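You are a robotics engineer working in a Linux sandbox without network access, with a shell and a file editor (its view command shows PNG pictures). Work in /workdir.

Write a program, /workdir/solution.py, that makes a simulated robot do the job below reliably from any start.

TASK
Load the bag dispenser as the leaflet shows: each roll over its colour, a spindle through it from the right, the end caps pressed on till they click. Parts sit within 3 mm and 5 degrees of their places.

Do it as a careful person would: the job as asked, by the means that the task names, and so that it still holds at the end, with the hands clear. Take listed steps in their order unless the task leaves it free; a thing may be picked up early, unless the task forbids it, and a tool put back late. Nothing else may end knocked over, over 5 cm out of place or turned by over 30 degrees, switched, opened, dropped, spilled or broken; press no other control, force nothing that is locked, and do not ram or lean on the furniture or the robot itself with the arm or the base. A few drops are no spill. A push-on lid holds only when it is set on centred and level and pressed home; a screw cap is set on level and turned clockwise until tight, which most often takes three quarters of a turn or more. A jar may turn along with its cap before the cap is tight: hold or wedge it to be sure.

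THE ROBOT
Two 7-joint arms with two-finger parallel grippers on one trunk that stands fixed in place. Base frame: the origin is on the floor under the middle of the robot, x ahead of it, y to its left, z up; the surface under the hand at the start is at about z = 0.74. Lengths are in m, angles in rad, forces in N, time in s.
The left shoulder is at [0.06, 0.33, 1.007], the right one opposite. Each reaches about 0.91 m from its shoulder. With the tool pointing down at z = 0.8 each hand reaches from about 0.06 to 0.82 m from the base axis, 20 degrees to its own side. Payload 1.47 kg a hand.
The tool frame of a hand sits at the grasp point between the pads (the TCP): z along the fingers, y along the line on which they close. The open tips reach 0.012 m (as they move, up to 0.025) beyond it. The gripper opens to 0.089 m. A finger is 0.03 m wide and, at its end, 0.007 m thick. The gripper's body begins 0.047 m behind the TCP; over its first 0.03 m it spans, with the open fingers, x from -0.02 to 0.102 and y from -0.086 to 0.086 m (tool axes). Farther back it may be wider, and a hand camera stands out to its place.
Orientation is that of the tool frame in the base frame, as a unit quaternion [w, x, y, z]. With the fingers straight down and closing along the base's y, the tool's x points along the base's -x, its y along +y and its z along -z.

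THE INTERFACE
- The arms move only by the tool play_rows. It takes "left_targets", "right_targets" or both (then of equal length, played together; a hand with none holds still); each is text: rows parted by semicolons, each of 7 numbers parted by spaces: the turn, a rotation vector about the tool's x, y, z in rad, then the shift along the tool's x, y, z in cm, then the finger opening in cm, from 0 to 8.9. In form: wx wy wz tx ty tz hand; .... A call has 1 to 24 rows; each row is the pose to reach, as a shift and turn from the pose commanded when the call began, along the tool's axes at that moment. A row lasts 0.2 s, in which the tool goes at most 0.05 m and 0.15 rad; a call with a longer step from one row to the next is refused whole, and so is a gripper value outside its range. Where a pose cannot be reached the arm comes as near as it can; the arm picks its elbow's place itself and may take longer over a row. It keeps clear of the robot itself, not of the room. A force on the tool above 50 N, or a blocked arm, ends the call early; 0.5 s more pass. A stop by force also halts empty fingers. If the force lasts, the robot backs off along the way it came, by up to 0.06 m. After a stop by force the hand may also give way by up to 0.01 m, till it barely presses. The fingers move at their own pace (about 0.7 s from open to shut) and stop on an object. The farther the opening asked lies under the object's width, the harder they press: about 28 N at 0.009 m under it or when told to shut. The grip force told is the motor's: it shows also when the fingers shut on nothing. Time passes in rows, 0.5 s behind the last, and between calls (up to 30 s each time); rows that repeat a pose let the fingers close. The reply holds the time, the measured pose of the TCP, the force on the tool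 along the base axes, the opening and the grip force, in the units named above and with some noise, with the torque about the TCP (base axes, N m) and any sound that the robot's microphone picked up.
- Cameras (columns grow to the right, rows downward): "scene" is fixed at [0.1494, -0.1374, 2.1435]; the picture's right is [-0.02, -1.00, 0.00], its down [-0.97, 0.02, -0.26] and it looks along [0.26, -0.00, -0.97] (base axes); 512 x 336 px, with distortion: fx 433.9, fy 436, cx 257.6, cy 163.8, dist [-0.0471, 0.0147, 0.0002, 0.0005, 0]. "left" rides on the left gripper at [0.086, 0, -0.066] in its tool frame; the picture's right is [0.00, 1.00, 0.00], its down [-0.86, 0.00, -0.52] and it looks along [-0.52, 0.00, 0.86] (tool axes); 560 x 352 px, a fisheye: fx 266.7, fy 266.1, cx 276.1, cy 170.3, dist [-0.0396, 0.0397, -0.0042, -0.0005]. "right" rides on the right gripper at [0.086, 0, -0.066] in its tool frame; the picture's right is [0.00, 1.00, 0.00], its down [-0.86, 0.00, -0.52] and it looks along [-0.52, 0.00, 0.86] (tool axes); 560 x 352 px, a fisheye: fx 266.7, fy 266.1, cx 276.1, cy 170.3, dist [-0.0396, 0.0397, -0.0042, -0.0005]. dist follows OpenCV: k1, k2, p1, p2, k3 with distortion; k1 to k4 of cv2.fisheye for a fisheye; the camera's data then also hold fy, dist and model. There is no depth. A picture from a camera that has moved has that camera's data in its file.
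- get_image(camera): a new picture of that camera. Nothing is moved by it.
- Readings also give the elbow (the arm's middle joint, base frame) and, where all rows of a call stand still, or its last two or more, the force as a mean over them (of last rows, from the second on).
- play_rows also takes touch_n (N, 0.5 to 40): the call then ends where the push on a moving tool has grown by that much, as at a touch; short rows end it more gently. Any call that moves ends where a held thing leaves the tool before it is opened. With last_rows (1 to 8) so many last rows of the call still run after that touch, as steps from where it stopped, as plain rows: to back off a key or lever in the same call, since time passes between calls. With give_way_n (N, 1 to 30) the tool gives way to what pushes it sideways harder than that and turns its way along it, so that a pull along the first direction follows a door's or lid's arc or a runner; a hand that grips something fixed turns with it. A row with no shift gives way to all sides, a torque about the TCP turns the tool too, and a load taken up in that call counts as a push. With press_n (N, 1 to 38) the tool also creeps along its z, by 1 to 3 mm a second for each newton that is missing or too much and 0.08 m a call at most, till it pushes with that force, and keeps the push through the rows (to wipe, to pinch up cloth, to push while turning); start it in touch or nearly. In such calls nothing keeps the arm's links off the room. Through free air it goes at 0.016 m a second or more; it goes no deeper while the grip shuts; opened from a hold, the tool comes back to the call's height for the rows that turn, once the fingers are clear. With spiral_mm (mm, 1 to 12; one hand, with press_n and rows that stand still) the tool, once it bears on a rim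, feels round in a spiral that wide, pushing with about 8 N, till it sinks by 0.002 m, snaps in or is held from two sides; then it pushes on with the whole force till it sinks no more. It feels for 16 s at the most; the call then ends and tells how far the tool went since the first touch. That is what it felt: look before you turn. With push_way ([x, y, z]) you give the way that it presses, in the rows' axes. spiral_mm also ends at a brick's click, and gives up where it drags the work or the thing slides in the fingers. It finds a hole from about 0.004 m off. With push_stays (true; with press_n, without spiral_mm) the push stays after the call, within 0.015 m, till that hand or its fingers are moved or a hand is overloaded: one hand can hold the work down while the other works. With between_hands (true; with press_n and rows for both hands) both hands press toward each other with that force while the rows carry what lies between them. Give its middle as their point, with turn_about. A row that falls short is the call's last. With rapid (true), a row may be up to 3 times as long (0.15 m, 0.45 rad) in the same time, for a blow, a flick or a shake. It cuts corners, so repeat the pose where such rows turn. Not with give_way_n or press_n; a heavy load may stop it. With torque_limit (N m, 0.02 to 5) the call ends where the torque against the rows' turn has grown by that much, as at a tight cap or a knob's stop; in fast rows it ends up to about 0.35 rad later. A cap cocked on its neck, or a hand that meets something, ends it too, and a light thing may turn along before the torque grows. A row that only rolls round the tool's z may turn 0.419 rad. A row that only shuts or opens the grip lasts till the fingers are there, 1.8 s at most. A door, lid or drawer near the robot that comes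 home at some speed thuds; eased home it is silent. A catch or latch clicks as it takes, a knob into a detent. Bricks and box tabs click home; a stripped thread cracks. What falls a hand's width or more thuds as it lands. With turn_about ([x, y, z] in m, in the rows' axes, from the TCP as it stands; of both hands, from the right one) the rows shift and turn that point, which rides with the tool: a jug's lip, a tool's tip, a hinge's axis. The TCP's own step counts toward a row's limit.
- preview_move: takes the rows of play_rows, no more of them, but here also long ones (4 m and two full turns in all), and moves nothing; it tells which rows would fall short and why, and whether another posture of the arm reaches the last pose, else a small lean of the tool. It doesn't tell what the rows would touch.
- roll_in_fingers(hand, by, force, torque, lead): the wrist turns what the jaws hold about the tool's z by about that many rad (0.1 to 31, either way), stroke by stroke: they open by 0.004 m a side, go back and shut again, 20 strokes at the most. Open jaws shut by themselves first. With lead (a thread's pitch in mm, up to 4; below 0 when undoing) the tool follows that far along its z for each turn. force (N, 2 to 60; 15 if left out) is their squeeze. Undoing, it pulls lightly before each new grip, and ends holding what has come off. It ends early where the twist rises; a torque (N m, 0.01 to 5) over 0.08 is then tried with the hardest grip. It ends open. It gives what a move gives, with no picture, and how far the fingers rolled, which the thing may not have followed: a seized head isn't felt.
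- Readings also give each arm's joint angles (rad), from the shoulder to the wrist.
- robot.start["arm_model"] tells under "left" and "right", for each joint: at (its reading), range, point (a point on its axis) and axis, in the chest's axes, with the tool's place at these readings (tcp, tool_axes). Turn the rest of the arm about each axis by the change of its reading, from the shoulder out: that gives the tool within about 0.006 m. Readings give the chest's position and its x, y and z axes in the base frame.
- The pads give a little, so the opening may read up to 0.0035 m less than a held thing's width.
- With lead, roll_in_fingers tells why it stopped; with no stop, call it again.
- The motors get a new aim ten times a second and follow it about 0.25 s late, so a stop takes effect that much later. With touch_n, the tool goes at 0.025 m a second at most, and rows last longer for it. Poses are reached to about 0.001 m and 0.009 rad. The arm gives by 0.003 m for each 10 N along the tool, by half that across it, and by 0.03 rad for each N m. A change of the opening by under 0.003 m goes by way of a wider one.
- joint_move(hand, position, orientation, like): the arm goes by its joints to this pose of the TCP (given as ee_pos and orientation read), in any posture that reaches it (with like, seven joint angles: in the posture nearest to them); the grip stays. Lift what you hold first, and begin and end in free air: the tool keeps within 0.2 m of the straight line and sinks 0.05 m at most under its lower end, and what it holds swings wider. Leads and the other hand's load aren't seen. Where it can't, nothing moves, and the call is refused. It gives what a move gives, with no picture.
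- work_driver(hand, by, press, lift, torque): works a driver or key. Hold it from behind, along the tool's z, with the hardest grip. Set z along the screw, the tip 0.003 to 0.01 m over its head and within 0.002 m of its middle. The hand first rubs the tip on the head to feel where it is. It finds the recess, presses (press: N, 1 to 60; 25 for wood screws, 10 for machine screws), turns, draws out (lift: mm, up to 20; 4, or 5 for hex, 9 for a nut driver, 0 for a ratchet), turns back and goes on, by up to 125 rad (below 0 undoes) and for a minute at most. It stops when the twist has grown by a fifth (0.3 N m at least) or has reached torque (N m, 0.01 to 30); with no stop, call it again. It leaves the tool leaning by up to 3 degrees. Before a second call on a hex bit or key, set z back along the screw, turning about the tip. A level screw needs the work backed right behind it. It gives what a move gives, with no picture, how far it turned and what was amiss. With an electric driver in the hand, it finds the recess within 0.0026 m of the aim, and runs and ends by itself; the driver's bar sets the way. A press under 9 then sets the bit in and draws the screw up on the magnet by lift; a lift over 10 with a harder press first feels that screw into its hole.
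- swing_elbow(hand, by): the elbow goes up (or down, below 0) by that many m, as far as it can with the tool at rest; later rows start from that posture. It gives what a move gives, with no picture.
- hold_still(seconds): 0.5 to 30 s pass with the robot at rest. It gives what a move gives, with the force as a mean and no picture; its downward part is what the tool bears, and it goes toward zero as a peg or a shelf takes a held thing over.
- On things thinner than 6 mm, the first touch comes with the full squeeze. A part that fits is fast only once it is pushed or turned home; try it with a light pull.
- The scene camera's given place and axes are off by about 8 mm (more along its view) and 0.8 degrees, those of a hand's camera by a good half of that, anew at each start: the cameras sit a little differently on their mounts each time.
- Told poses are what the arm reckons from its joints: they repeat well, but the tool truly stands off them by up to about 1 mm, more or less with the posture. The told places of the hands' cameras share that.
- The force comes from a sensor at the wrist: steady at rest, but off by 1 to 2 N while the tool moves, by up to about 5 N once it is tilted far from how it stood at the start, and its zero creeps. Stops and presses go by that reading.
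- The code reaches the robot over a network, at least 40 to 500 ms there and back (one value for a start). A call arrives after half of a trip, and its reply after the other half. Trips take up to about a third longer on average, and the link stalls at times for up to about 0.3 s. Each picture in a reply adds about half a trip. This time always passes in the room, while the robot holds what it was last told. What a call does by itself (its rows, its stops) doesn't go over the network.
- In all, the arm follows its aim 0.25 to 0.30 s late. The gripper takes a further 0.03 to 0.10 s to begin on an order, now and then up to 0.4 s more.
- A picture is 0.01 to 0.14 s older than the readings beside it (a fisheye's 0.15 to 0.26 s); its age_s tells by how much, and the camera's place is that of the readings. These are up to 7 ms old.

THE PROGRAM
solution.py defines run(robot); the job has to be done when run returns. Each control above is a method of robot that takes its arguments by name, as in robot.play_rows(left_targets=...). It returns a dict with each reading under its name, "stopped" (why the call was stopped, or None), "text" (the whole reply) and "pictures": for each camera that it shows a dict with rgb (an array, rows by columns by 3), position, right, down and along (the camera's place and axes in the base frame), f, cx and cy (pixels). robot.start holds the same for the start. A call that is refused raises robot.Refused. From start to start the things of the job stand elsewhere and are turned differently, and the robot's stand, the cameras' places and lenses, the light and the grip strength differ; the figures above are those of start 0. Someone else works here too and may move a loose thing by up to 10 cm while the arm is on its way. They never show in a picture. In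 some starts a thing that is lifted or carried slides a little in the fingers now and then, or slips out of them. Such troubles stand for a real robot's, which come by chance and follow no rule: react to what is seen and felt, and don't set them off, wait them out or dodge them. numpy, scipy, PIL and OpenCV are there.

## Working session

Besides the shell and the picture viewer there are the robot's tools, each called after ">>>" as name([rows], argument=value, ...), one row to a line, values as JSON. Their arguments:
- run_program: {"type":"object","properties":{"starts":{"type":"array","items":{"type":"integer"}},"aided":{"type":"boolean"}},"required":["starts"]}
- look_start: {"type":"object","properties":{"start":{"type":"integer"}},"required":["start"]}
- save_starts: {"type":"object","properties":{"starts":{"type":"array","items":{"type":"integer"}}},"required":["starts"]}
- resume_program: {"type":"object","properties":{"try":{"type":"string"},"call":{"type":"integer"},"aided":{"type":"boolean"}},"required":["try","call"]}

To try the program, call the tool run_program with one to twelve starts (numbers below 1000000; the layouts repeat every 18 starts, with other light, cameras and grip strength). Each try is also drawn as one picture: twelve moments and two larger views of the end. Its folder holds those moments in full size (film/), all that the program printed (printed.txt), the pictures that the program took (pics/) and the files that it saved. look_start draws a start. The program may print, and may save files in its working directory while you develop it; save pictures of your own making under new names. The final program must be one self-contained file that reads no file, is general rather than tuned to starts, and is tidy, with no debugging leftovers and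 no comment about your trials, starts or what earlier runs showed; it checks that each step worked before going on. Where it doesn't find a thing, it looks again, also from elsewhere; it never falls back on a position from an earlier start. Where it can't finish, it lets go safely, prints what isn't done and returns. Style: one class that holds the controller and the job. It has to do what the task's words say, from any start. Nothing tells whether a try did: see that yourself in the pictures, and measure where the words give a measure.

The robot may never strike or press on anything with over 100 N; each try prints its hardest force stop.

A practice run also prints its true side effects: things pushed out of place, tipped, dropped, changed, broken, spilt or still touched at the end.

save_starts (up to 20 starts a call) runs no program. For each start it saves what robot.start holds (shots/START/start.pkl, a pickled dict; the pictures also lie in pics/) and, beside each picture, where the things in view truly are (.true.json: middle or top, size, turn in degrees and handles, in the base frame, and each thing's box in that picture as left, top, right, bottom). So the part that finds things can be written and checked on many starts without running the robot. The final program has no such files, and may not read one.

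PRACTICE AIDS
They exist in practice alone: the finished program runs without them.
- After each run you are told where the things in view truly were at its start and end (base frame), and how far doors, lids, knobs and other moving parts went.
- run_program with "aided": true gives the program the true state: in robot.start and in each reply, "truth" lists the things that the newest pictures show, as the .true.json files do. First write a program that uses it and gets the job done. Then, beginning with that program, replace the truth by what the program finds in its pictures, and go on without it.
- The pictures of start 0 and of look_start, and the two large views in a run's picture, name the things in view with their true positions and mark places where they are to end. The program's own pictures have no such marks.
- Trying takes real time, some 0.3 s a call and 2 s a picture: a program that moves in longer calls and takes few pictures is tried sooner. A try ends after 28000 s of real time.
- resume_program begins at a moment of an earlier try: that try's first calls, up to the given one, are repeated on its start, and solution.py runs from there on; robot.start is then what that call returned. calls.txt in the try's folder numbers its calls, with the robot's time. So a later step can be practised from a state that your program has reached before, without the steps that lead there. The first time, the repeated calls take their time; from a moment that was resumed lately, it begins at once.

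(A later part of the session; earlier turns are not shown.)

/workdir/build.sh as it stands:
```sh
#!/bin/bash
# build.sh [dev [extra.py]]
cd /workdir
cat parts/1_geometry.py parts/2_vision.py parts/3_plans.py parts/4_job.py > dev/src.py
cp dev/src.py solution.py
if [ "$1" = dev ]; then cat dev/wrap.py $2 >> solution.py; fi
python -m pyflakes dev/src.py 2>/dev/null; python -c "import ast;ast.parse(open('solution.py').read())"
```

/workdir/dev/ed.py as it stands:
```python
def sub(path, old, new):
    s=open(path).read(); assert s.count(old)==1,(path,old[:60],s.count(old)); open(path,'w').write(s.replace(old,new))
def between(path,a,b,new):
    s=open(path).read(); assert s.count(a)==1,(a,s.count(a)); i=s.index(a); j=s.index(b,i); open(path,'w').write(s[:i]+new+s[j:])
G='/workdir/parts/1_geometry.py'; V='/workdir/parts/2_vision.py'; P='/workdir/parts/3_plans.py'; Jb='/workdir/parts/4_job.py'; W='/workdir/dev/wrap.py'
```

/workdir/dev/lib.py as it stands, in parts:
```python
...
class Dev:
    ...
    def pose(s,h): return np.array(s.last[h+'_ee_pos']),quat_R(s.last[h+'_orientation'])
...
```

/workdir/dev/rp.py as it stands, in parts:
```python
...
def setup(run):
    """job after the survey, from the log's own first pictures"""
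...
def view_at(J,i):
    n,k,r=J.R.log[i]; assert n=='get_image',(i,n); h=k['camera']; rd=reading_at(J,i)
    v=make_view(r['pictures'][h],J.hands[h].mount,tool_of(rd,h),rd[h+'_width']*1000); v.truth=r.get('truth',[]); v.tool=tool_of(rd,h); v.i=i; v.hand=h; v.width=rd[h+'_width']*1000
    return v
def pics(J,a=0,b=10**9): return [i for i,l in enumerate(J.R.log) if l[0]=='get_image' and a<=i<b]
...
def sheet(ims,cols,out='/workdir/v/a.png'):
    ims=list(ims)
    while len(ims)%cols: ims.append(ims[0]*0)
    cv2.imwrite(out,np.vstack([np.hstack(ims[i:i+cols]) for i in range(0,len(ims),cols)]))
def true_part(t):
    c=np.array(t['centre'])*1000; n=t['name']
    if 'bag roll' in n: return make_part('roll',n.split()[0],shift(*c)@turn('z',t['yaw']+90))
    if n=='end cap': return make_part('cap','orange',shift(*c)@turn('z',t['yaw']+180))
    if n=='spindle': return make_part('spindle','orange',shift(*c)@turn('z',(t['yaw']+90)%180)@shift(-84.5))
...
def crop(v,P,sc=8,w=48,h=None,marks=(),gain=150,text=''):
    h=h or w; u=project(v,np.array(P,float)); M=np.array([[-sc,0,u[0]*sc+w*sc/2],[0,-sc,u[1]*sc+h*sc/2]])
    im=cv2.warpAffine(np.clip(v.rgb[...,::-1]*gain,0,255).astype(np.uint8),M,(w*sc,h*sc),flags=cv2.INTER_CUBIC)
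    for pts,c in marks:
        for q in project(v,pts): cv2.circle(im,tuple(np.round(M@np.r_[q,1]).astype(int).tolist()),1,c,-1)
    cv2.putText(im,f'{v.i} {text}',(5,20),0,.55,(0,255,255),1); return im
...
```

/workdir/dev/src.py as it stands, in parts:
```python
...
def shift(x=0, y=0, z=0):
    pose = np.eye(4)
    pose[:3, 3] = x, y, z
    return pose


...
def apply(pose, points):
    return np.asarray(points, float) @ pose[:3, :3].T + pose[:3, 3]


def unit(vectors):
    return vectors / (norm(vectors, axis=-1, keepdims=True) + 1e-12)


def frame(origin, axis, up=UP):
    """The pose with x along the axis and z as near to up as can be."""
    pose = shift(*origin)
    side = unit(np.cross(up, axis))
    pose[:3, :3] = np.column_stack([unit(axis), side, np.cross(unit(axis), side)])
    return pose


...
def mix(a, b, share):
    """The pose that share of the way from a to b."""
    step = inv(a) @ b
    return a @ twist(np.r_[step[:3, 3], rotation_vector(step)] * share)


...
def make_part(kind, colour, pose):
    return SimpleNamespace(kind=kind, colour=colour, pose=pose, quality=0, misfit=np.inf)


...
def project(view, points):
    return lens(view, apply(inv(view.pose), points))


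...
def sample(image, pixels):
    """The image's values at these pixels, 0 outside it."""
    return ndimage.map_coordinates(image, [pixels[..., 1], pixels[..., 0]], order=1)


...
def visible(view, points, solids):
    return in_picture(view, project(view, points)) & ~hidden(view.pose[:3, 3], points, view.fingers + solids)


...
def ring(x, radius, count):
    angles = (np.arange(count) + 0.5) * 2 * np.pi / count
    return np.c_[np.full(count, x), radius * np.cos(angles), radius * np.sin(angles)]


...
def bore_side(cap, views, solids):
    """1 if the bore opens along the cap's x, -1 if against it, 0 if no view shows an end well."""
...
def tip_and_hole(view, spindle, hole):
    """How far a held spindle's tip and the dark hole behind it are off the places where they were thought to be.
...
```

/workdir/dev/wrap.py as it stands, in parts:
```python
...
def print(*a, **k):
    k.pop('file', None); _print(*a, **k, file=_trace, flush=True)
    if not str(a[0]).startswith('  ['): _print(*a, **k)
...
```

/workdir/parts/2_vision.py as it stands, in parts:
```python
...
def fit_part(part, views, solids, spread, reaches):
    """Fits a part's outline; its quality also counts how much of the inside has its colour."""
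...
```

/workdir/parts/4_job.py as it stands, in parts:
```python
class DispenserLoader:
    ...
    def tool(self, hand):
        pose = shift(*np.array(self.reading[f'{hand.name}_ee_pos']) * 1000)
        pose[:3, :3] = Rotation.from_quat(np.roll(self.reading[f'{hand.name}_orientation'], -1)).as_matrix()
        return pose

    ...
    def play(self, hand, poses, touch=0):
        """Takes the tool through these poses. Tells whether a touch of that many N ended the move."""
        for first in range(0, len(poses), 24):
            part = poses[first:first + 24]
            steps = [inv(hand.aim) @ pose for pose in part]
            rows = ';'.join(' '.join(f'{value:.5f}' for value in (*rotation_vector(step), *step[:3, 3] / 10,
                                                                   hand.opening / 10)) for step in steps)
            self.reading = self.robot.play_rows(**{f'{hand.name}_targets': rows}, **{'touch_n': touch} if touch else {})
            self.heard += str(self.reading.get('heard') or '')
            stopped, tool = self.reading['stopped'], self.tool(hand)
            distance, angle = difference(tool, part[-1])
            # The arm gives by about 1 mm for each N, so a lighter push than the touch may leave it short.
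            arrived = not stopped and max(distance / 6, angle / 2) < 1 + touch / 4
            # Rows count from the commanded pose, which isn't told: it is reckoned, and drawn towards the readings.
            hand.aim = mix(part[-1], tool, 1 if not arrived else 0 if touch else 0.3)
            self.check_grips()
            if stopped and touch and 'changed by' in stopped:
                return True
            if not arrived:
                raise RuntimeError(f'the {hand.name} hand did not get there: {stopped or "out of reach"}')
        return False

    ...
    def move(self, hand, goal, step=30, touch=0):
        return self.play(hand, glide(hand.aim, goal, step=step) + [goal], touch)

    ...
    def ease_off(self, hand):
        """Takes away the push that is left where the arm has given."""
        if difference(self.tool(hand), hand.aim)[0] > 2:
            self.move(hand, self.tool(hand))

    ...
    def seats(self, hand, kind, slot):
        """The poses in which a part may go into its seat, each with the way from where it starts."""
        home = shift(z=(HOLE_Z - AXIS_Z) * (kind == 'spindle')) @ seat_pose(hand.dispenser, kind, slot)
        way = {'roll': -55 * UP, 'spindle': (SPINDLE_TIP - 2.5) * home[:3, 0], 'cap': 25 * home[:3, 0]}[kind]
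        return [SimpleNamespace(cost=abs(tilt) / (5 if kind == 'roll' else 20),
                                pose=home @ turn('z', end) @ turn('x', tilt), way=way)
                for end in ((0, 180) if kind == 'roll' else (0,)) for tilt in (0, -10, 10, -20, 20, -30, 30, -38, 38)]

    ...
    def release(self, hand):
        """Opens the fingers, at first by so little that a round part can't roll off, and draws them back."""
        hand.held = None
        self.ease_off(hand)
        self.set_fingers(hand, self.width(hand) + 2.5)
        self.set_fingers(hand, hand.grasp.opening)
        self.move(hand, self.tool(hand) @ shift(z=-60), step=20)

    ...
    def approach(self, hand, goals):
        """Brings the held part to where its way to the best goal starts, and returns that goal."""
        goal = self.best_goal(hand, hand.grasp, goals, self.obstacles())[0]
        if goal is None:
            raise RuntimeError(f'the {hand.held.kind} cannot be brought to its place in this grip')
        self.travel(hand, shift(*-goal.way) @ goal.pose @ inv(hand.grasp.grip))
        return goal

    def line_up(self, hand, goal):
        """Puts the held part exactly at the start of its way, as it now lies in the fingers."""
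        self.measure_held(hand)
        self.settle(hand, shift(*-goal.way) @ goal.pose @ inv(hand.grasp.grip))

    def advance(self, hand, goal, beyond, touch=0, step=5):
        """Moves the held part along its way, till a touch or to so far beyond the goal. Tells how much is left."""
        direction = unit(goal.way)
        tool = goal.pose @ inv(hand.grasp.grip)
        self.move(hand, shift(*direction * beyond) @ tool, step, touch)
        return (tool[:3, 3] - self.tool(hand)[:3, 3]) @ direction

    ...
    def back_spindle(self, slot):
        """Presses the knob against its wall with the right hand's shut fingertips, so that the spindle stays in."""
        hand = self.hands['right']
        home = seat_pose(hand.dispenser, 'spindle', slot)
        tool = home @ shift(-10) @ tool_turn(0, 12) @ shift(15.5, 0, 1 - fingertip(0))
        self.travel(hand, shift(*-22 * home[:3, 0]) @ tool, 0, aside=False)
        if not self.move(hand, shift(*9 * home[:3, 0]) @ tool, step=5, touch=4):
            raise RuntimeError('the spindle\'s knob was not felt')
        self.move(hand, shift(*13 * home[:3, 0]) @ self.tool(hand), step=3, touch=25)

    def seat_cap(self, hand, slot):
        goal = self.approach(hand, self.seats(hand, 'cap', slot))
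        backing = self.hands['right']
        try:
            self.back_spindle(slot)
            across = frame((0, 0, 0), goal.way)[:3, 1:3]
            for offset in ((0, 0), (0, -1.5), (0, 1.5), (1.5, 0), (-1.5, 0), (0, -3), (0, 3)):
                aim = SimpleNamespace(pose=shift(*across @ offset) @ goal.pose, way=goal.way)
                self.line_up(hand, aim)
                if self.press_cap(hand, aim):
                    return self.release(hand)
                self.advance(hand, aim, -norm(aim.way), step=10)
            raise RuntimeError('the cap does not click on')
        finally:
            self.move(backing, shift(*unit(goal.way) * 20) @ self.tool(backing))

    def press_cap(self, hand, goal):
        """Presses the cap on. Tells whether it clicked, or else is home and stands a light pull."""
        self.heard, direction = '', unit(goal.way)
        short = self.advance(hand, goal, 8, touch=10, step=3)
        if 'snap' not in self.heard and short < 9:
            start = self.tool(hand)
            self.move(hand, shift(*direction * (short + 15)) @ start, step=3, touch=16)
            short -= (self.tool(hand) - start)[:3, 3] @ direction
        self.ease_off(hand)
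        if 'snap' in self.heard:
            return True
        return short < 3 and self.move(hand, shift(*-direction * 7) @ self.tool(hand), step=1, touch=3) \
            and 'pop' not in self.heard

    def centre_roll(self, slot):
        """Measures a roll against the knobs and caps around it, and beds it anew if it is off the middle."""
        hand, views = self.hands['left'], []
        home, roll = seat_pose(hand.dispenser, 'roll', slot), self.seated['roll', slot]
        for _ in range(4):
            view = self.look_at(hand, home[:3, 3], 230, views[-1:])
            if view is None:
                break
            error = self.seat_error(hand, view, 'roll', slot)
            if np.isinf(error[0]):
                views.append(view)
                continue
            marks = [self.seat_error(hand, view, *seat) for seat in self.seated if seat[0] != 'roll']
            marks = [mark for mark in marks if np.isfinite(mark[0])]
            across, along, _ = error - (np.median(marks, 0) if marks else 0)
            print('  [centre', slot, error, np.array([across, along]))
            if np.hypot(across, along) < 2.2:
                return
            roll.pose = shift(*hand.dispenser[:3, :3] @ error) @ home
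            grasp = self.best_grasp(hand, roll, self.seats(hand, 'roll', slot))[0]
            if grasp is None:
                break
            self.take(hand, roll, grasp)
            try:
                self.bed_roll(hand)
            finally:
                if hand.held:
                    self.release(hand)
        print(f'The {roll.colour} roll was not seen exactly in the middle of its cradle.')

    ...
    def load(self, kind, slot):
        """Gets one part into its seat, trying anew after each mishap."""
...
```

```bash
cd /workdir/dev && python - <<'EOF'
import pickle,numpy as np
for run,a,b in (('015_start30',242,251),('015_start32',229,247),('015_start38',230,300)):
    log=pickle.load(open(f'/workdir/runs/{run}/log.pkl','rb')); print(run)
    for i in range(a,b):
        n,k,r=log[i]
        if n=='play_rows' and (run!='015_start38' or abs(r['right_ee_pos'][1]+0.295)<0.04): print(i,[x[:5] for x in k if 'targ' in x],k.get('touch_n'),'R',round(r['right_ee_pos'][1]*1000,1),r['right_ft_force'],'L',round(r['left_ee_pos'][1]*1000,1),r['left_ft_force'],bool(r['stopped']),r.get('heard'))
EOF
sed -n 1,349p ../parts/2_vision.py | grep -n "def bore_side" -A42
```

```text
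015_start30
242 ['right'] 4 R -294.4 [0.0, -1.4, 0.5] L -52.0 [-0.3, -0.3, -0.3] True None
243 ['right'] 25 R -293.5 [0.0, -16.6, 0.7] L -52.3 [-0.4, 0.0, 0.2] False None
245 ['left_'] None R -293.5 [-0.1, -16.6, 0.7] L -53.0 [-0.1, -0.2, -0.1] False None
246 ['left_'] 10 R -293.9 [0.1, -2.1, 0.6] L -77.1 [-0.3, 1.5, 0.9] True snap
247 ['left_'] None R -293.9 [0.1, -2.3, 0.7] L -77.5 [-0.2, 0.1, 0.2] False None
248 ['left_'] None R -293.9 [0.2, -2.2, 0.7] L -77.5 [0.0, 0.1, 0.3] False None
249 ['left_'] None R -293.9 [0.0, -2.2, 0.6] L -77.7 [-0.4, 0.1, 0.4] False None
250 ['right'] None R -326.2 [-0.2, -0.4, 0.6] L -77.9 [-0.4, 0.1, 0.3] False None
015_start32
229 ['right'] 4 R -244.4 [-0.2, -1.5, 0.1] L -0.8 [0.3, -0.5, 0.3] True None
230 ['right'] 25 R -243.9 [-1.9, -20.4, 2.6] L -1.1 [0.3, -0.3, 0.1] False None
232 ['left_'] None R -243.9 [-1.7, -20.3, 2.4] L -1.2 [0.4, -0.5, -0.1] False None
233 ['left_'] 10 R -244.3 [-0.3, -2.2, 0.1] L -16.7 [0.5, 0.9, 0.0] True None
234 ['left_'] None R -244.3 [-0.2, -2.3, 0.1] L -1.8 [0.5, -0.2, 0.3] False None
236 ['left_'] None R -244.3 [-0.1, -2.4, 0.0] L -1.1 [0.3, -0.1, 0.2] False None
237 ['left_'] None R -244.3 [-0.2, -2.5, 0.1] L -1.6 [0.4, -0.3, 0.4] False None
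238 ['left_'] 10 R -247.5 [-0.2, -1.4, 0.1] L -20.0 [0.1, 0.8, -0.1] True None
239 ['left_'] 16 R -254.6 [-0.2, -2.0, 0.0] L -27.3 [0.4, 1.8, -0.2] True None
240 ['left_'] 3 R -254.3 [-0.1, -0.4, 0.2] L -20.9 [0.2, -0.3, 0.0] False None
241 ['left_'] None R -254.2 [-0.2, -0.3, 0.2] L -2.4 [0.4, -0.3, 0.1] False None
243 ['left_'] None R -254.2 [-0.2, -0.2, 0.2] L -2.1 [-0.1, -0.3, -0.1] False None
244 ['left_'] None R -254.2 [-0.2, -0.2, 0.2] L -1.0 [0.3, -0.3, 0.1] False None
245 ['left_'] 10 R -254.9 [-0.2, -1.1, -0.2] L -27.7 [0.1, 0.4, 0.3] True None
246 ['left_'] 16 R -255.1 [-0.3, -0.8, -0.2] L -27.9 [0.4, 1.7, -0.1] True None
015_start38
239 ['right'] None R -315.0 [-0.2, 0.3, -0.2] L -46.9 [0.2, 0.1, -0.4] False None
240 ['right'] 4 R -294.7 [-0.5, -1.2, 0.0] L -47.2 [0.0, 0.1, -0.3] True None
241 ['right'] 25 R -293.6 [-2.2, -19.7, 1.9] L -47.5 [0.2, 0.3, -0.5] False None
243 ['left_'] None R -293.6 [-2.1, -19.8, 1.4] L -47.4 [0.1, 0.3, -0.2] False None
244 ['left_'] 10 R -294.1 [-0.6, -1.4, -0.2] L -73.2 [-0.4, 1.6, 0.3] True snap
245 ['left_'] None R -294.1 [-0.8, -1.5, -0.3] L -73.3 [-0.1, 0.6, -0.2] False None
246 ['left_'] None R -294.1 [-0.3, -1.4, -0.3] L -73.3 [0.1, 0.4, -0.3] False None
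247 ['left_'] None R -294.0 [-0.3, -1.6, -0.4] L -63.5 [-0.2, 0.2, -0.1] False None
248 ['right'] None R -326.1 [-0.2, 0.6, 0.2] L -63.5 [-0.1, 0.1, -0.3] False None
267 ['right'] None R -314.9 [0.1, -0.1, 0.2] L -48.5 [-0.2, 0.4, -0.4] False None
268 ['right'] 4 R -294.7 [-0.4, -1.0, 0.5] L -48.6 [-0.6, 0.4, 0.0] True None
269 ['right'] 25 R -293.7 [-3.6, -18.9, 2.6] L -48.8 [-0.3, 0.3, 0.0] False None
271 ['left_'] None R -293.7 [-3.8, -19.0, 2.4] L -49.0 [-0.1, 0.3, 0.0] False None
272 ['left_'] None R -293.7 [-3.7, -19.0, 1.8] L -48.8 [0.1, 0.3, 0.1] False None
273 ['left_'] 10 R -294.2 [-0.4, -1.2, 0.0] L -73.6 [0.8, 0.1, 0.6] True snap
274 ['left_'] None R -294.1 [-0.3, -1.6, 0.2] L -73.0 [0.0, 0.2, 0.0] False None
275 ['left_'] None R -294.1 [-0.4, -1.4, 0.5] L -73.1 [0.0, 0.2, 0.0] False None
276 ['left_'] None R -294.1 [-0.4, -1.5, 0.0] L -62.2 [0.0, 0.2, 0.0] False None
277 ['right'] None R -326.1 [-0.2, 0.5, -0.3] L -62.2 [-0.2, 0.0, 0.1] False None
296 ['right'] None R -315.1 [-0.6, 0.4, 0.3] L -51.5 [-0.1, 0.3, -0.4] False None
297 ['right'] 4 R -294.7 [-0.2, -0.8, -0.1] L -51.6 [-0.1, 0.5, -0.2] True None
298 ['right'] 25 R -294.0 [-1.7, -15.5, 0.2] L -51.8 [-0.1, 0.4, -0.2] False None
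268:def bore_side(cap, views, solids):
269-    """1 if the bore opens along the cap's x, -1 if against it, 0 if no view shows an end well."""
270-    disc = np.vstack([ring(0, radius, 12) for radius in (1, 2.5, 4, 5.5, 7)])
271-    votes = 0
272-    for view, side in itertools.product(views, (1, -1)):
273-        face = apply(cap.pose, disc + (10 * side, 0, 0))
274-        sight = view.pose[:3, 3] - face.mean(0)
275-        squareness = side * unit(sight) @ cap.pose[:3, 0]
276-        if squareness > 0.5 and norm(sight) < 260 and visible(view, face, solids).all():
277-            red = sample(view.rgb[..., 0], project(view, face))
278-            votes += side * squareness * (1 if red.min() < 0.7 * red.max() else -1)
279-    return np.sign(votes)
280-
281-
282-def tip_and_hole(view, spindle, hole):
283-    """How far a held spindle's tip and the dark hole behind it are off the places where they were thought to be.
284-
285-    The hole's frame lies on the wall with x pointing in. Gives None if the hole is out of sight.
286-    """
287-    steps = np.arange(-12, 12.1, 0.5)
288-    plane = np.stack(np.meshgrid([0], steps, steps, indexing='ij'), -1)[0]
289-    seen = visible(view, apply(hole, plane.reshape(-1, 3)), [])
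290-    if seen.mean() < 0.7:
291-        return None
292-    patch = sample(view.rgb @ (0, 0.3, 0.7), project(view, apply(hole, plane))).ravel()[seen]
293-    eye = apply(inv(hole), view.pose[:3, 3])
294-    shaft = apply(inv(hole) @ spindle, [(SPINDLE_TIP - back, 0, 0) for back in range(2, 110, 6)])
295-    growth = eye[0] / (eye[0] - shaft[:, 0])
296-    shadows = (eye + (shaft - eye) * growth[:, None])[:, 1:]
297-
298-    def misfit(guess):
299-        edge = (norm(plane[:, :, None, 1:] - shadows - guess[:2], axis=-1) - (SHAFT_RADIUS + 0.3) * growth).min(2)
300-        steel = np.clip(0.5 - 2 * edge, 0, 1)
301-        dark = np.clip(0.5 - 2 * (norm(plane[..., 1:] - guess[2:], axis=-1) - HOLE_RADIUS), 0, 1) * (1 - steel)
302-        layers = np.column_stack([cv2.GaussianBlur(layer, (0, 0), 3).ravel()[seen] for layer in (
303-            1 - 0.85 * dark + 0.1 * steel, steel, plane[..., 2] / 12, -plane[..., 2] / 12)])
304-        return (nnls(layers, patch)[1] / patch.mean()) ** 2 / len(patch) + guess ** 2 @ (5e-5, 1e-5, 1e-4, 1e-4)
305-
306-    start = min((np.array([y, z, 0., 0]) for y in range(-6, 7, 2) for z in range(-8, 11, 2)), key=misfit)
307-    best = minimize(misfit, start, method='Nelder-Mead',
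308-                    options={'initial_simplex': start + np.eye(5, 4), 'xatol': 0.1, 'maxfev': 200}).x
309-    return hole[:3, 1:3] @ np.clip(best[:2], (-4, -7), (4, 9)), hole[:3, 1:3] @ np.clip(best[2:], -3.5, 3.5)
310-
```

```bash
cd /workdir/dev && sed -n 40,80p rp.py; cat > t30.py <<'EOF'
from rp import *
J=setup('015_start32')
V=[view_at(J,i) for i in pics(J,216,222)]
print([v.i for v in V])
cap=make_part('cap','orange',frame((493.5,17.8,753),(0.56,0.83,0)))
ims=[]
for v in V:
    p=project(v,cap.pose[:3,3][None])[0].astype(int)
    im=np.clip(v.rgb[...,::-1]*150,0,255).astype(np.uint8)
    c=cv2.resize(im[p[1]-40:p[1]+40,p[0]-40:p[0]+40],None,fx=5,fy=5,interpolation=cv2.INTER_CUBIC)
    disc = np.vstack([ring(0, radius, 12) for radius in (1, 2.5, 4, 5.5, 7)])
    for side in (1,-1):
        face = apply(cap.pose, disc + (10 * side, 0, 0)); sight = v.pose[:3, 3] - face.mean(0); sq = side * unit(sight) @ cap.pose[:3, 0]
        if sq>0.2:
            red = sample(v.rgb[..., 0], project(v, face)); print(v.i,side,round(sq,2),norm(sight).round(),visible(v,face,J.fixtures).all(),red.reshape(5,12).round(2))
    ims.append(c)
cv2.imwrite('v/a.png',np.hstack(ims))
EOF
python t30.py
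```

```text
    def dot(p,c):
        for u in project(view,p): cv2.circle(im,tuple(np.round((u+.5)*sc-.5).astype(int).tolist()),1,c,-1)
    for t in things:
        p=apply(t.pose,edges_of(t,apply(inv(t.pose),view.pose[:3,3]))[0]); s=visible(view,p,list(occ)); dot(p[s],(0,255,255)); dot(p[~s],(255,0,255))
    for s in solids:
        g=np.linspace(-1,1,60); P=[]
        for k in range(3):
            for a in(-1,1):
                for b in(-1,1): P+=[np.roll([t,a,b],k) for t in g]
        dot(apply(s.pose,np.array(P)*s.half),(255,255,0))
    im=np.ascontiguousarray(im[::-1,::-1]); cv2.putText(im,f'{getattr(view,"i","")} {text}',(5,20),0,.6,(0,255,255),1); return im
def sheet(ims,cols,out='/workdir/v/a.png'):
    ims=list(ims)
    while len(ims)%cols: ims.append(ims[0]*0)
    cv2.imwrite(out,np.vstack([np.hstack(ims[i:i+cols]) for i in range(0,len(ims),cols)]))
def true_part(t):
    c=np.array(t['centre'])*1000; n=t['name']
    if 'bag roll' in n: return make_part('roll',n.split()[0],shift(*c)@turn('z',t['yaw']+90))
    if n=='end cap': return make_part('cap','orange',shift(*c)@turn('z',t['yaw']+180))
    if n=='spindle': return make_part('spindle','orange',shift(*c)@turn('z',(t['yaw']+90)%180)@shift(-84.5))
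def true_parts(v): return [true_part(t) for t in v.truth if 'yaw' in t and ('bag roll' in t['name'] or t['name'] in('end cap','spindle'))]
if __name__=='__main__':
    J=setup(sys.argv[1]); I=pics(J,int(sys.argv[2]),int(sys.argv[3])); sc=float(sys.argv[4]) if len(sys.argv)>4 else 1
    sheet([draw(v:=view_at(J,i),true_parts(v) if len(sys.argv)>5 else [],sc=sc,occ=J.fixtures) for i in I],int(1700/560/sc))

def crop(v,P,sc=8,w=48,h=None,marks=(),gain=150,text=''):
    h=h or w; u=project(v,np.array(P,float)); M=np.array([[-sc,0,u[0]*sc+w*sc/2],[0,-sc,u[1]*sc+h*sc/2]])
    im=cv2.warpAffine(np.clip(v.rgb[...,::-1]*gain,0,255).astype(np.uint8),M,(w*sc,h*sc),flags=cv2.INTER_CUBIC)
    for pts,c in marks:
        for q in project(v,pts): cv2.circle(im,tuple(np.round(M@np.r_[q,1]).astype(int).tolist()),1,c,-1)
    cv2.putText(im,f'{v.i} {text}',(5,20),0,.55,(0,255,255),1); return im
def outline(t,v): return apply(t.pose,edges_of(t,apply(inv(t.pose),v.pose[:3,3]))[0])
[216, 218, 220]
220 -1 0.57 209.0 True [[0.65 0.65 0.66 0.67 0.68 0.68 0.69 0.71 0.71 0.69 0.67 0.65]
 [0.6  0.6  0.62 0.64 0.66 0.67 0.69 0.71 0.73 0.7  0.65 0.62]
 [0.62 0.57 0.59 0.6  0.62 0.63 0.67 0.71 0.72 0.7  0.66 0.64]
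 [0.68 0.62 0.62 0.61 0.6  0.63 0.68 0.69 0.71 0.68 0.68 0.69]
 [0.69 0.69 0.73 0.71 0.67 0.67 0.7  0.68 0.67 0.65 0.67 0.71]]
```

View /workdir/dev/v/a.png

```text
The path /workdir/dev/v/a.png does not exist. Please provide a valid path.
```

```bash
cd /workdir/dev && cat >> t30.py <<'EOF'
sheet([crop(v,cap.pose[:3,3],sc=8,w=60,gain=200) for v in V],3)
EOF
python t30.py >/dev/null; ls ../v | head
```

```text
a.png
b.png
r0.png
right0.png
right1.png
s0.png
scene0.png
scene1.png
```

View /workdir/v/a.png

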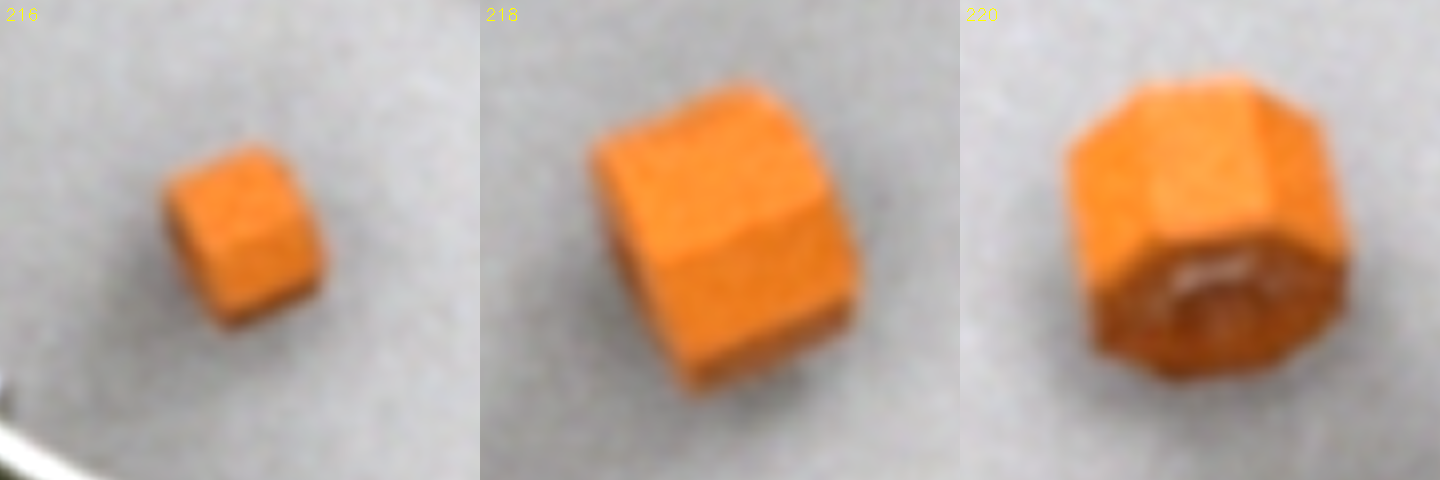

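```bash
cd /workdir/dev && ls ../runs | wc -l && ls ../runs | tail -60 | tr '\n' ' ' && cat > bores.py <<'EOF'
# collect rectified cap ends with the true side
from rp import *
import os
from multiprocessing import Pool
def work(run):
    try: J=setup(run)
    except BaseException as e: return []
    out=[]; start={}
    first=[t for l in J.R.log[:40] if not isinstance(l[2],str) for t in l[2].get('truth',[]) if t['name']=='end cap']
    for i in pics(J,30,420):
        v=view_at(J,i)
        for t in v.truth:
            if t['name']!='end cap' or abs(t['centre'][2]-.753)>.0015 or t['tilt']!=90: continue
            f=[s for s in first if norm(np.array(s['centre'])-t['centre'])<0.0015]
            if not f: continue
            cap=true_part(f[0])
            for side in (1,-1):
                c=apply(cap.pose,(10*side,0,0)); sight=v.pose[:3,3]-c; sq=side*unit(sight)@cap.pose[:3,0]
                if sq>0.35 and norm(sight)<290 and visible(v,apply(cap.pose,ring(10*side,14,12)),J.fixtures).all():
                    fit=fit_part(make_part('cap','orange',cap.pose.copy()),[v],J.fixtures,(2,2,0.3,0,0,3),(3,2,1,1))
                    if fit.quality<0.7: continue
                    u=project(v,c[None])[0].astype(int)
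                    out.append(dict(run=run,i=i,side=side,sq=sq,d=norm(sight),view=SimpleNamespace(**{k:x for k,x in vars(v).items() if k!='truth'}),pose=fit.pose))
    return out
if __name__=='__main__':
    runs=[os.path.basename(d) for d in sorted(glob.glob('/workdir/runs/0*')) if os.path.exists(d+'/log.pkl') and int(os.path.basename(d)[:3])>=8]
    with Pool(4) as p: D=sum(p.map(work,runs,1),[])
    print(len(runs),len(D),sum(d['side']==1 for d in D)); pickle.dump(D,open('bores.pkl','wb'))
EOF
nproc; free -g | head -2; time python bores.py; sed -n 1,75p ../parts/2_vision.py
```

```text
35
002_start1 003_start0 004_start0 005_start0 006_start0 007_start19 008_start19 009_start19 009_start20 010_start21 010_start22 010_start23 010_start24 011_start21 012_start21 013_start25 013_start26 013_start27 013_start28 013_start29 014_start30 014_start31 014_start32 014_start33 014_start34 014_start35 014_start36 015_start30 015_start32 015_start37 015_start38 015_start39 015_start40 015_start41 015_start42 2
               total        used        free      shared  buff/cache   available
Mem:               3           0           3           0           0           3
29 395 159
# ---------------------------------------------------------------- pictures

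def make_view(picture, mount, tool, width):
    """A picture in which the table reads as 1, with the camera's pose corrected by its measured mount."""
    rgb = cv2.GaussianBlur(picture['rgb'].astype(np.float32), (0, 0), 0.7) + 1
    sample = rgb[::4, ::4].reshape(-1, 3)
    sample = sample[sample[:, 1] > 0.5 * np.percentile(sample[:, 1], 75)]
    white = np.median(sample / sample[:, 1:2], 0) * np.median(sample[:, 1])
    told = shift(*np.array(picture['position']) * 1000)
    told[:3, :3] = Rotation.from_matrix(np.column_stack([picture[k] for k in ('right', 'down', 'along')])).as_matrix()
    return SimpleNamespace(rgb=rgb / white, pose=told @ mount, fingers=finger_solids(tool, width + 1), layers={},
                           focal=np.array([picture['f'], picture['fy']]), dist=np.array(picture['dist']),
                           centre=np.array([picture['cx'], picture['cy']]))


def lens(view, local):
    """Pixels of points given in the fisheye's own frame."""
    radius = np.hypot(local[..., 0], local[..., 1]) + 1e-9
    angle = np.minimum(np.arctan2(radius, local[..., 2]), 1.5)
    bent = angle * np.polyval([*view.dist[::-1], 1], angle ** 2)
    return local[..., :2] * (bent / radius)[..., None] * view.focal + view.centre


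def project(view, points):
    return lens(view, apply(inv(view.pose), points))


def rays(view, pixels):
    flat = cv2.fisheye.undistortPoints(((pixels - view.centre) / view.focal)[None], np.eye(3), view.dist)[0]
    return unit(np.c_[flat, np.ones(len(flat))]) @ view.pose[:3, :3].T


def sample(image, pixels):
    """The image's values at these pixels, 0 outside it."""
    return ndimage.map_coordinates(image, [pixels[..., 1], pixels[..., 0]], order=1)


def in_picture(view, pixels):
    """Inside the lens's circle and clear of the gripper's body at the lower edge."""
    rows, columns = view.rgb.shape[:2]
    inside = np.all((pixels > 3) & (pixels < (columns - 4, rows - 14)), -1)
    return inside & (norm((pixels - view.centre) / view.focal, axis=-1) < 1.02)


def visible(view, points, solids):
    return in_picture(view, project(view, points)) & ~hidden(view.pose[:3, 3], points, view.fingers + solids)


def colour_mask(view, colour):
    if colour not in view.layers:
        red, green, blue = cv2.split(cv2.GaussianBlur(view.rgb, (0, 0), 0.8))
        view.layers[colour] = {
            'orange': (green < 0.7 * red) & (green > 0.28 * red) & (blue < 0.46 * red) & (red > 0.16),
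            'green': (green > 1.3 * red) & (green > 1.15 * blue) & (green > 0.2),
            'blue': (blue > 1.5 * red) & (blue > 1.25 * green) & (blue > 0.25),
            'black': (view.rgb.max(2) < 0.56) & (abs(red - blue) < 0.1) & (abs(red - green) < 0.08),
            'label': red < 0.72}[colour].astype(np.float32)
    return view.layers[colour]


def template(kind, x, y):
    """Where a thing's colour shows from above, and where it doesn't."""
    if kind == 'dispenser':
        inside = (abs((x + 39) % 78 - 39) < 20) & (abs(x) < 100) & (abs(y) < 38)
        return inside, (abs(x) < 114) & (abs(y) < 46) & ~inside
    if kind == 'roll':
        inside = (abs(x) > BAND + 3) & (abs(x) < 68) & (abs(y) < 21)
        return inside, (abs(x) < 88) & (abs(y) < 40) & ((abs(x) < BAND - 4) | (abs(x) > 76) | (abs(y) > 28))
    return np.hypot(x, y) < 11, abs(np.hypot(x, y) - 23) < 4


def likely_poses(views, kind, colour, centre, radius, heights, least):
    """Lays the views on level planes around the centre; gives the poses where the thing's template fits, best first."""
    cell, extent, yaws = {'dispenser': (3, 126, range(-45, 46, 3)), 'roll': (4, 100, range(0, 180, 10))}.get(
        kind, (2, 28, [0]))
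real	0m39.742s
user	0m54.624s
sys	0m7.856s
```

```bash
cd /workdir/dev && cat > b2.py <<'EOF'
from rp import *
D=pickle.load(open('bores.pkl','rb'))
g=np.linspace(-14,14,57); P=np.stack(np.meshgrid([0],g,g[::-1],indexing='ij'),-1)[0].transpose(1,0,2)
disc = np.vstack([ring(0, radius, 12) for radius in (1, 2.5, 4, 5.5, 7)])
for d in D:
    v=d['view']; pose=frame(d['pose'][:3,3],d['pose'][:3,0]*d['side']); u=project(v,apply(pose,P+(10,0,0)))
    d['patch']=np.stack([sample(v.rgb[...,k],u) for k in range(3)],-1)
    red=sample(v.rgb[...,0],project(v,apply(pose,disc+(10,0,0)))); d['ratio']=red.min()/red.max()
    del d['view']
pickle.dump(D,open('bores_small.pkl','wb'))
def tile(d):
    p=d['patch']; im=cv2.resize(np.clip(p[...,::-1]/p[18:39,18:39,0].mean()*150,0,255).astype(np.uint8),None,fx=2,fy=2)
    cv2.putText(im,f"{d['ratio']:.2f} {d['sq']:.2f}",(2,12),0,.4,(0,0,0),1); cv2.putText(im,f"{d['d']:.0f} {d['run'][-2:]}",(2,110),0,.4,(0,0,0),1); return im
ok=[d for d in D if d['sq']>0.5 and d['d']<260]
B=sorted([d for d in ok if d['side']==1],key=lambda d:-d['ratio']); C=sorted([d for d in ok if d['side']==-1],key=lambda d:d['ratio'])
print(len(B),len(C)); print(np.array([d['ratio'] for d in B])); print(np.array([d['ratio'] for d in C]))
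sheet([tile(d) for d in B[:42]+C[:42]],14)
EOF
python b2.py
```

```text
52 159
[0.75 0.72 0.7  0.68 0.66 0.66 0.6  0.59 0.59 0.58 0.58 0.57 0.57 0.54 0.53 0.52 0.51 0.51 0.51 0.5  0.48 0.47 0.47 0.46 0.46 0.46 0.46 0.45 0.45 0.44 0.43 0.43 0.42 0.42 0.42 0.4  0.4  0.4  0.37
 0.37 0.35 0.35 0.35 0.34 0.3  0.29 0.29 0.29 0.28 0.27 0.26 0.18]
[0.77 0.77 0.78 0.78 0.79 0.79 0.79 0.79 0.79 0.79 0.8  0.8  0.8  0.8  0.8  0.8  0.8  0.8  0.8  0.8  0.8  0.8  0.8  0.8  0.8  0.8  0.81 0.81 0.81 0.81 0.81 0.81 0.81 0.81 0.81 0.81 0.81 0.81 0.81
 0.81 0.81 0.81 0.81 0.81 0.82 0.82 0.82 0.82 0.82 0.82 0.82 0.82 0.82 0.82 0.82 0.82 0.82 0.82 0.82 0.82 0.83 0.83 0.83 0.83 0.83 0.83 0.83 0.83 0.83 0.83 0.83 0.83 0.83 0.83 0.83 0.83 0.83 0.83
 0.83 0.83 0.83 0.83 0.83 0.84 0.84 0.84 0.84 0.84 0.84 0.84 0.84 0.84 0.84 0.84 0.84 0.84 0.84 0.84 0.84 0.84 0.84 0.84 0.84 0.84 0.84 0.84 0.84 0.84 0.84 0.84 0.84 0.84 0.85 0.85 0.85 0.85 0.85
 0.85 0.85 0.85 0.85 0.85 0.85 0.85 0.85 0.85 0.85 0.85 0.85 0.85 0.85 0.85 0.85 0.85 0.86 0.86 0.86 0.86 0.86 0.86 0.86 0.87 0.87 0.87 0.87 0.87 0.87 0.87 0.88 0.88 0.88 0.88 0.88 0.88 0.88 0.88
 0.89 0.9  0.9 ]
```

View /workdir/v/a.png

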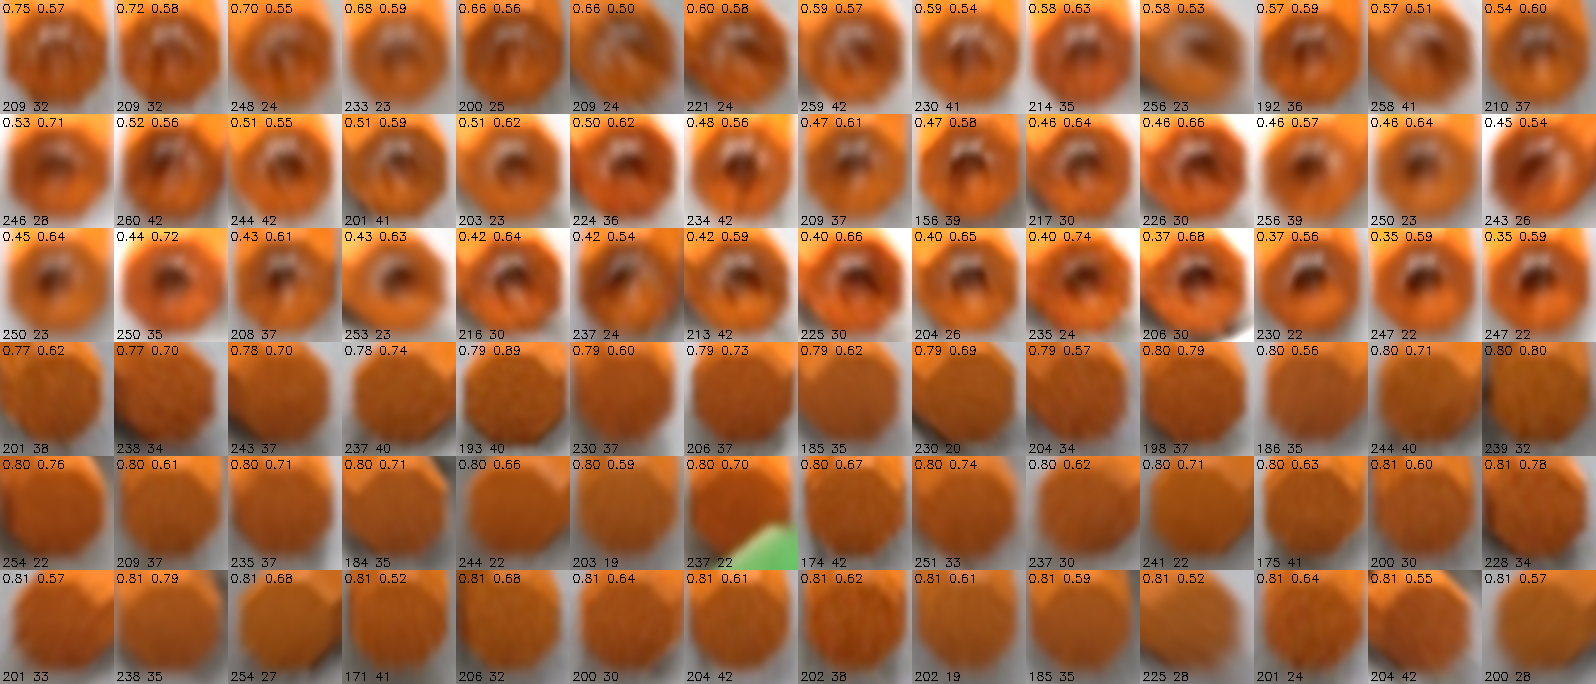

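```bash
cd /workdir/dev && cat > b3.py <<'EOF'
from rp import *
D=pickle.load(open('bores_small.pkl','rb'))
g=np.linspace(-14,14,57); Y,Z=np.meshgrid(g,g[::-1])
for R in (6,7,8):
  m=np.hypot(Y,Z)<=R
  for nm,A in (('plane',np.c_[np.ones(m.sum()),Y[m],Z[m]]),):
    for ch in ((0,),(0,1,2),(2,)):
        f=[]
        for d in D:
            p=d['patch'][m]; res=p-A@np.linalg.lstsq(A,p,rcond=None)[0]
            f.append(np.sqrt((res[:,ch]**2).mean())/p[:,0].mean())
        f=np.array(f); s=np.array([d['side'] for d in D]); ok=np.array([d['sq']>0.5 and d['d']<260 for d in D]); ok2=np.array([d['sq']>0.4 for d in D])
        print(R,nm,ch,'bore',np.sort(f[ok&(s==1)])[:6]*100,'closed',np.sort(f[ok&(s==-1)])[-5:]*100,'| loose',np.sort(f[ok2&(s==1)])[:3]*100,np.sort(f[ok2&(s==-1)])[-3:]*100)
EOF
python b3.py
```

```text
6 plane (0,) bore [5.83 6.43 6.76 6.93 7.58 7.63] closed [2.02 2.08 2.09 2.13 2.28] | loose [3.82 3.96 4.21] [2.15 2.28 2.62]
6 plane (0, 1, 2) bore [6.47 7.14 7.54 7.58 7.64 7.65] closed [2.01 2.03 2.06 2.19 2.32] | loose [3.72 4.55 5.01] [2.19 2.32 2.38]
6 plane (2,) bore [7.13 7.38 7.39 7.95 8.03 8.04] closed [2.19 2.2  2.22 2.48 2.68] | loose [3.11 5.03 5.13] [2.48 2.65 2.68]
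7 plane (0,) bore [5.9  6.86 7.25 7.93 8.34 8.44] closed [2.19 2.31 2.37 2.5  2.58] | loose [4.13 4.35 4.42] [2.5  2.58 2.79]
7 plane (0, 1, 2) bore [6.41 7.68 7.73 7.81 8.11 8.2 ] closed [2.13 2.17 2.27 2.51 5.02] | loose [4.22 4.88 5.26] [2.51 2.56 5.02]
7 plane (2,) bore [7.04 7.61 7.73 7.88 8.06 8.1 ] closed [2.27 2.33 2.33 2.84 5.26] | loose [3.44 5.29 5.36] [2.79 2.84 5.26]
8 plane (0,) bore [5.83 6.81 6.91 7.52 8.47 8.88] closed [2.47 2.48 2.55 2.74 4.31] | loose [4.14 4.33 4.5 ] [2.74 3.05 4.31]
8 plane (0, 1, 2) bore [6.34 7.3  7.51 7.67 7.94 8.15] closed [2.2  2.31 2.39 2.53 8.98] | loose [4.85 5.38 5.45] [2.53 2.68 8.98]
8 plane (2,) bore [7.15 7.39 7.56 7.66 7.74 7.79] closed [2.36 2.39 2.58 2.76 9.85] | loose [4.24 5.48 6.15] [2.94 3.09 9.85]
```

```bash
cd /workdir/dev && cat > e22.py <<'EOF'
from ed import *
between(V, "def bore_side(", "def tip_and_hole(", '''def bore_side(cap, views, solids):
    """1 if the bore opens along the cap's x, -1 if against it, 0 if unclear. The closed end is evenly shaded."""
    disc = np.vstack([ring(0, radius, 4 * radius) for radius in range(1, 7)])
    slopes = disc + (1, 0, 0)
    votes = 0
    for view, side in itertools.product(views, (1, -1)):
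        face = apply(cap.pose, disc + (10 * side, 0, 0))
        sight = view.pose[:3, 3] - face.mean(0)
        if side * unit(sight) @ cap.pose[:3, 0] > 0.5 and norm(sight) < 260 and visible(view, face, solids).all():
            colours = np.column_stack([sample(view.rgb[..., k], project(view, face)) for k in range(3)])
            unevenness = np.std(colours - slopes @ np.linalg.pinv(slopes) @ colours) / colours[:, 0].mean()
            votes += side * np.clip(np.log(unevenness / 0.039), -0.6, 0.6)
    return np.sign(votes) * (abs(votes) > 0.25)


''')
sub(Jb, """            # Rows count from the commanded pose, which isn't told: it is reckoned, and drawn towards the readings.
            hand.aim = mix(part[-1], tool, 1 if not arrived else 0 if touch else 0.3)
""", """            # Rows count from the commanded pose, which isn't told: it is reckoned, and drawn towards the readings.
            # A stop leaves both arms commanded to where they stand.
            hand.aim = mix(part[-1], tool, 1 if not arrived else 0 if touch else 0.3)
            for other in self.hands.values() if stopped else ():
                other.aim = self.tool(other)
""")
between(Jb, "    def seat_cap(", "    def centre_roll(", '''    def seat_cap(self, hand, slot):
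        goal = self.approach(hand, self.seats(hand, 'cap', slot))
        backing = self.hands['right']
        try:
            self.back_spindle(slot)
            across = frame((0, 0, 0), goal.way)[:3, 1:3]
            for offset in ((0, 0), (0, -2), (0, 2), (2, 0), (-2, 0)):
                aim = SimpleNamespace(pose=shift(*across @ offset) @ goal.pose, way=goal.way)
                self.line_up(hand, aim)
                if self.press_cap(hand, aim):
                    return self.release(hand)
                self.advance(hand, aim, -norm(aim.way), step=10)
                self.press_knob(-unit(goal.way))
            raise RuntimeError('the cap does not click on')
        finally:
            self.move(backing, shift(*unit(goal.way) * 20) @ self.tool(backing))

    def press_cap(self, hand, goal):
        """Presses the cap on. Tells whether it clicked, or else is home and stands a light pull."""
        self.heard = ''
        short = self.advance(hand, goal, 9, touch=35, step=3)
        self.ease_off(hand)
        if 'snap' in self.heard:
            return True
        pulled = shift(*-unit(goal.way) * 7) @ self.tool(hand)
        return short < 3 and self.move(hand, pulled, step=1, touch=3) and 'pop' not in self.heard

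''')
sub(Jb, """        self.move(hand, shift(*13 * home[:3, 0]) @ self.tool(hand), step=3, touch=25)
""", """        self.press_knob(home[:3, 0])

    def press_knob(self, direction):
        hand = self.hands['right']
        self.move(hand, shift(*12 * direction) @ self.tool(hand), step=3, touch=35)
""")
EOF
python e22.py && cd .. && ./build.sh dev && cd dev && python - <<'EOF'
from rp import *
D=pickle.load(open('bores.pkl','rb'))
from collections import Counter
print(Counter(bore_side(make_part('cap','orange',d['pose']),[d['view']],[]) for d in D if d['sq']>0.5 and d['d']<260))
EOF
grep -n "no longer" -B12 -A8 ../runs/015_start42/trace.txt | cut -c1-200; grep -n "centre" ../runs/015_start39/trace.txt ../runs/015_start40/trace.txt ../runs/015_start41/trace.txt| cut -c1-200
```

```text
Counter({np.float64(1.0): 207, np.int64(0): 4})
183-  [476-476] seat_error ['left', 'cap', 78] [-0.  -0.5 -0.1] (0.1s)
184-  [centre 0 [ 1.1 -0.7  0. ] [1.  0.1]
185-  [474-476] centre_roll [0]  (0.9s)
186-  [478-478] seat_error ['left', 'roll', 78] [ 2.5 -1.6  0. ] (0.1s)
187-  [478-478] seat_error ['left', 'spindle', -78] [-0.4 -1.7  0. ] (0.1s)
188-  [478-478] seat_error ['left', 'spindle', 0] [ 0.4 -1.5 -0. ] (0.1s)
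189-  [478-478] seat_error ['left', 'spindle', 78] [ 0.1 -2.  -0.1] (0.1s)
190-  [478-478] seat_error ['left', 'cap', -78] [-0.1 -0.8  0. ] (0.1s)
191-  [478-478] seat_error ['left', 'cap', 0] [ 0.3 -0.6 -0. ] (0.1s)
192-  [478-478] seat_error ['left', 'cap', 78] [-0.3 -0.7 -0.1] (0.1s)
193-  [centre 78 [ 2.5 -1.6  0. ] [ 2.5 -0.4]
194-  [478-478] best_grasp ['left', 'roll'] cost 8.6 grip [15.   0.  17.4] axis [-64.3   0.   76.6] z [ 11.5 -76.6 -63.3] y [98.5  0.4 17.4] (1.7s)
195:  [478-480] take ['left', 'roll', ''] !! the roll is no longer where it was
196:  [476-480] centre_roll [78] !! the roll is no longer where it was
197:That did not work: the roll is no longer where it was.
198-  [482-482] seat_error ['left', 'roll', 78] [ 2.6 -1.9  0.1] (0.1s)
199-  [482-482] seat_error ['left', 'spindle', -78] [-0.2 -1.8  0. ] (0.1s)
200-  [482-482] seat_error ['left', 'spindle', 0] [ 0.2 -1.9  0. ] (0.1s)
201-  [482-482] seat_error ['left', 'spindle', 78] [ 0.2 -1.9 -0.1] (0.1s)
202-  [482-482] seat_error ['left', 'cap', -78] [inf inf inf] (0.1s)
203-  [482-482] seat_error ['left', 'cap', 0] [ 0.3 -1.1 -0. ] (0.1s)
204-  [482-482] seat_error ['left', 'cap', 78] [-0.3 -1.8  0. ] (0.1s)
205-  [centre 78 [ 2.6 -1.9  0.1] [ 2.4 -0.2]
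../runs/015_start39/trace.txt:759:  [centre -78 [-0.1 -0.5  0. ] [-0.5  0.2]
../runs/015_start39/trace.txt:760:  [1470-1472] centre_roll [-78]  (1.2s)
../runs/015_start39/trace.txt:768:  [centre 0 [-0.8 -0.8 -0.1] [-0.9 -0.3]
../runs/015_start39/trace.txt:769:  [1472-1474] centre_roll [0]  (1.3s)
../runs/015_start39/trace.txt:777:  [centre 78 [ 2.  -0.7  0.1] [ 2.  -0.1]
../runs/015_start39/trace.txt:778:  [1474-1476] centre_roll [78]  (1.3s)
../runs/015_start40/trace.txt:787:  [centre -78 [ 0.3 -1.3  0. ] [-0.6  0. ]
../runs/015_start40/trace.txt:788:  [1495-1497] centre_roll [-78]  (1.3s)
../runs/015_start40/trace.txt:796:  [centre 0 [ 0.6 -0.9 -0. ] [ 0.2 -0.4]
../runs/015_start40/trace.txt:797:  [1497-1499] centre_roll [0]  (1.4s)
../runs/015_start40/trace.txt:805:  [centre 78 [ 2.4 -1.5  0. ] [ 2.3 -0.5]
../runs/015_start40/trace.txt:808:  [1499-1503] centre_roll [78] !! the roll is no longer where it was
../runs/015_start40/trace.txt:817:  [centre 78 [ 2.3 -1.5  0. ] [ 2.1 -0.4]
../runs/015_start40/trace.txt:818:  [1503-1505] centre_roll [78]  (1.2s)
../runs/015_start41/trace.txt:141:  [centre -78 [ 0.1 -0.9 -0. ] [-0.3 -0.8]
../runs/015_start41/trace.txt:142:  [391-393] centre_roll [-78]  (1.0s)
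../runs/015_start41/trace.txt:150:  [centre 0 [-0.2 -1.1 -0.1] [-0.1 -0.3]
../runs/015_start41/trace.txt:151:  [393-395] centre_roll [0]  (1.1s)
../runs/015_start41/trace.txt:159:  [centre 78 [ 2.2 -0.6  0. ] [1.7 0.7]
../runs/015_start41/trace.txt:160:  [395-397] centre_roll [78]  (1.0s)
```

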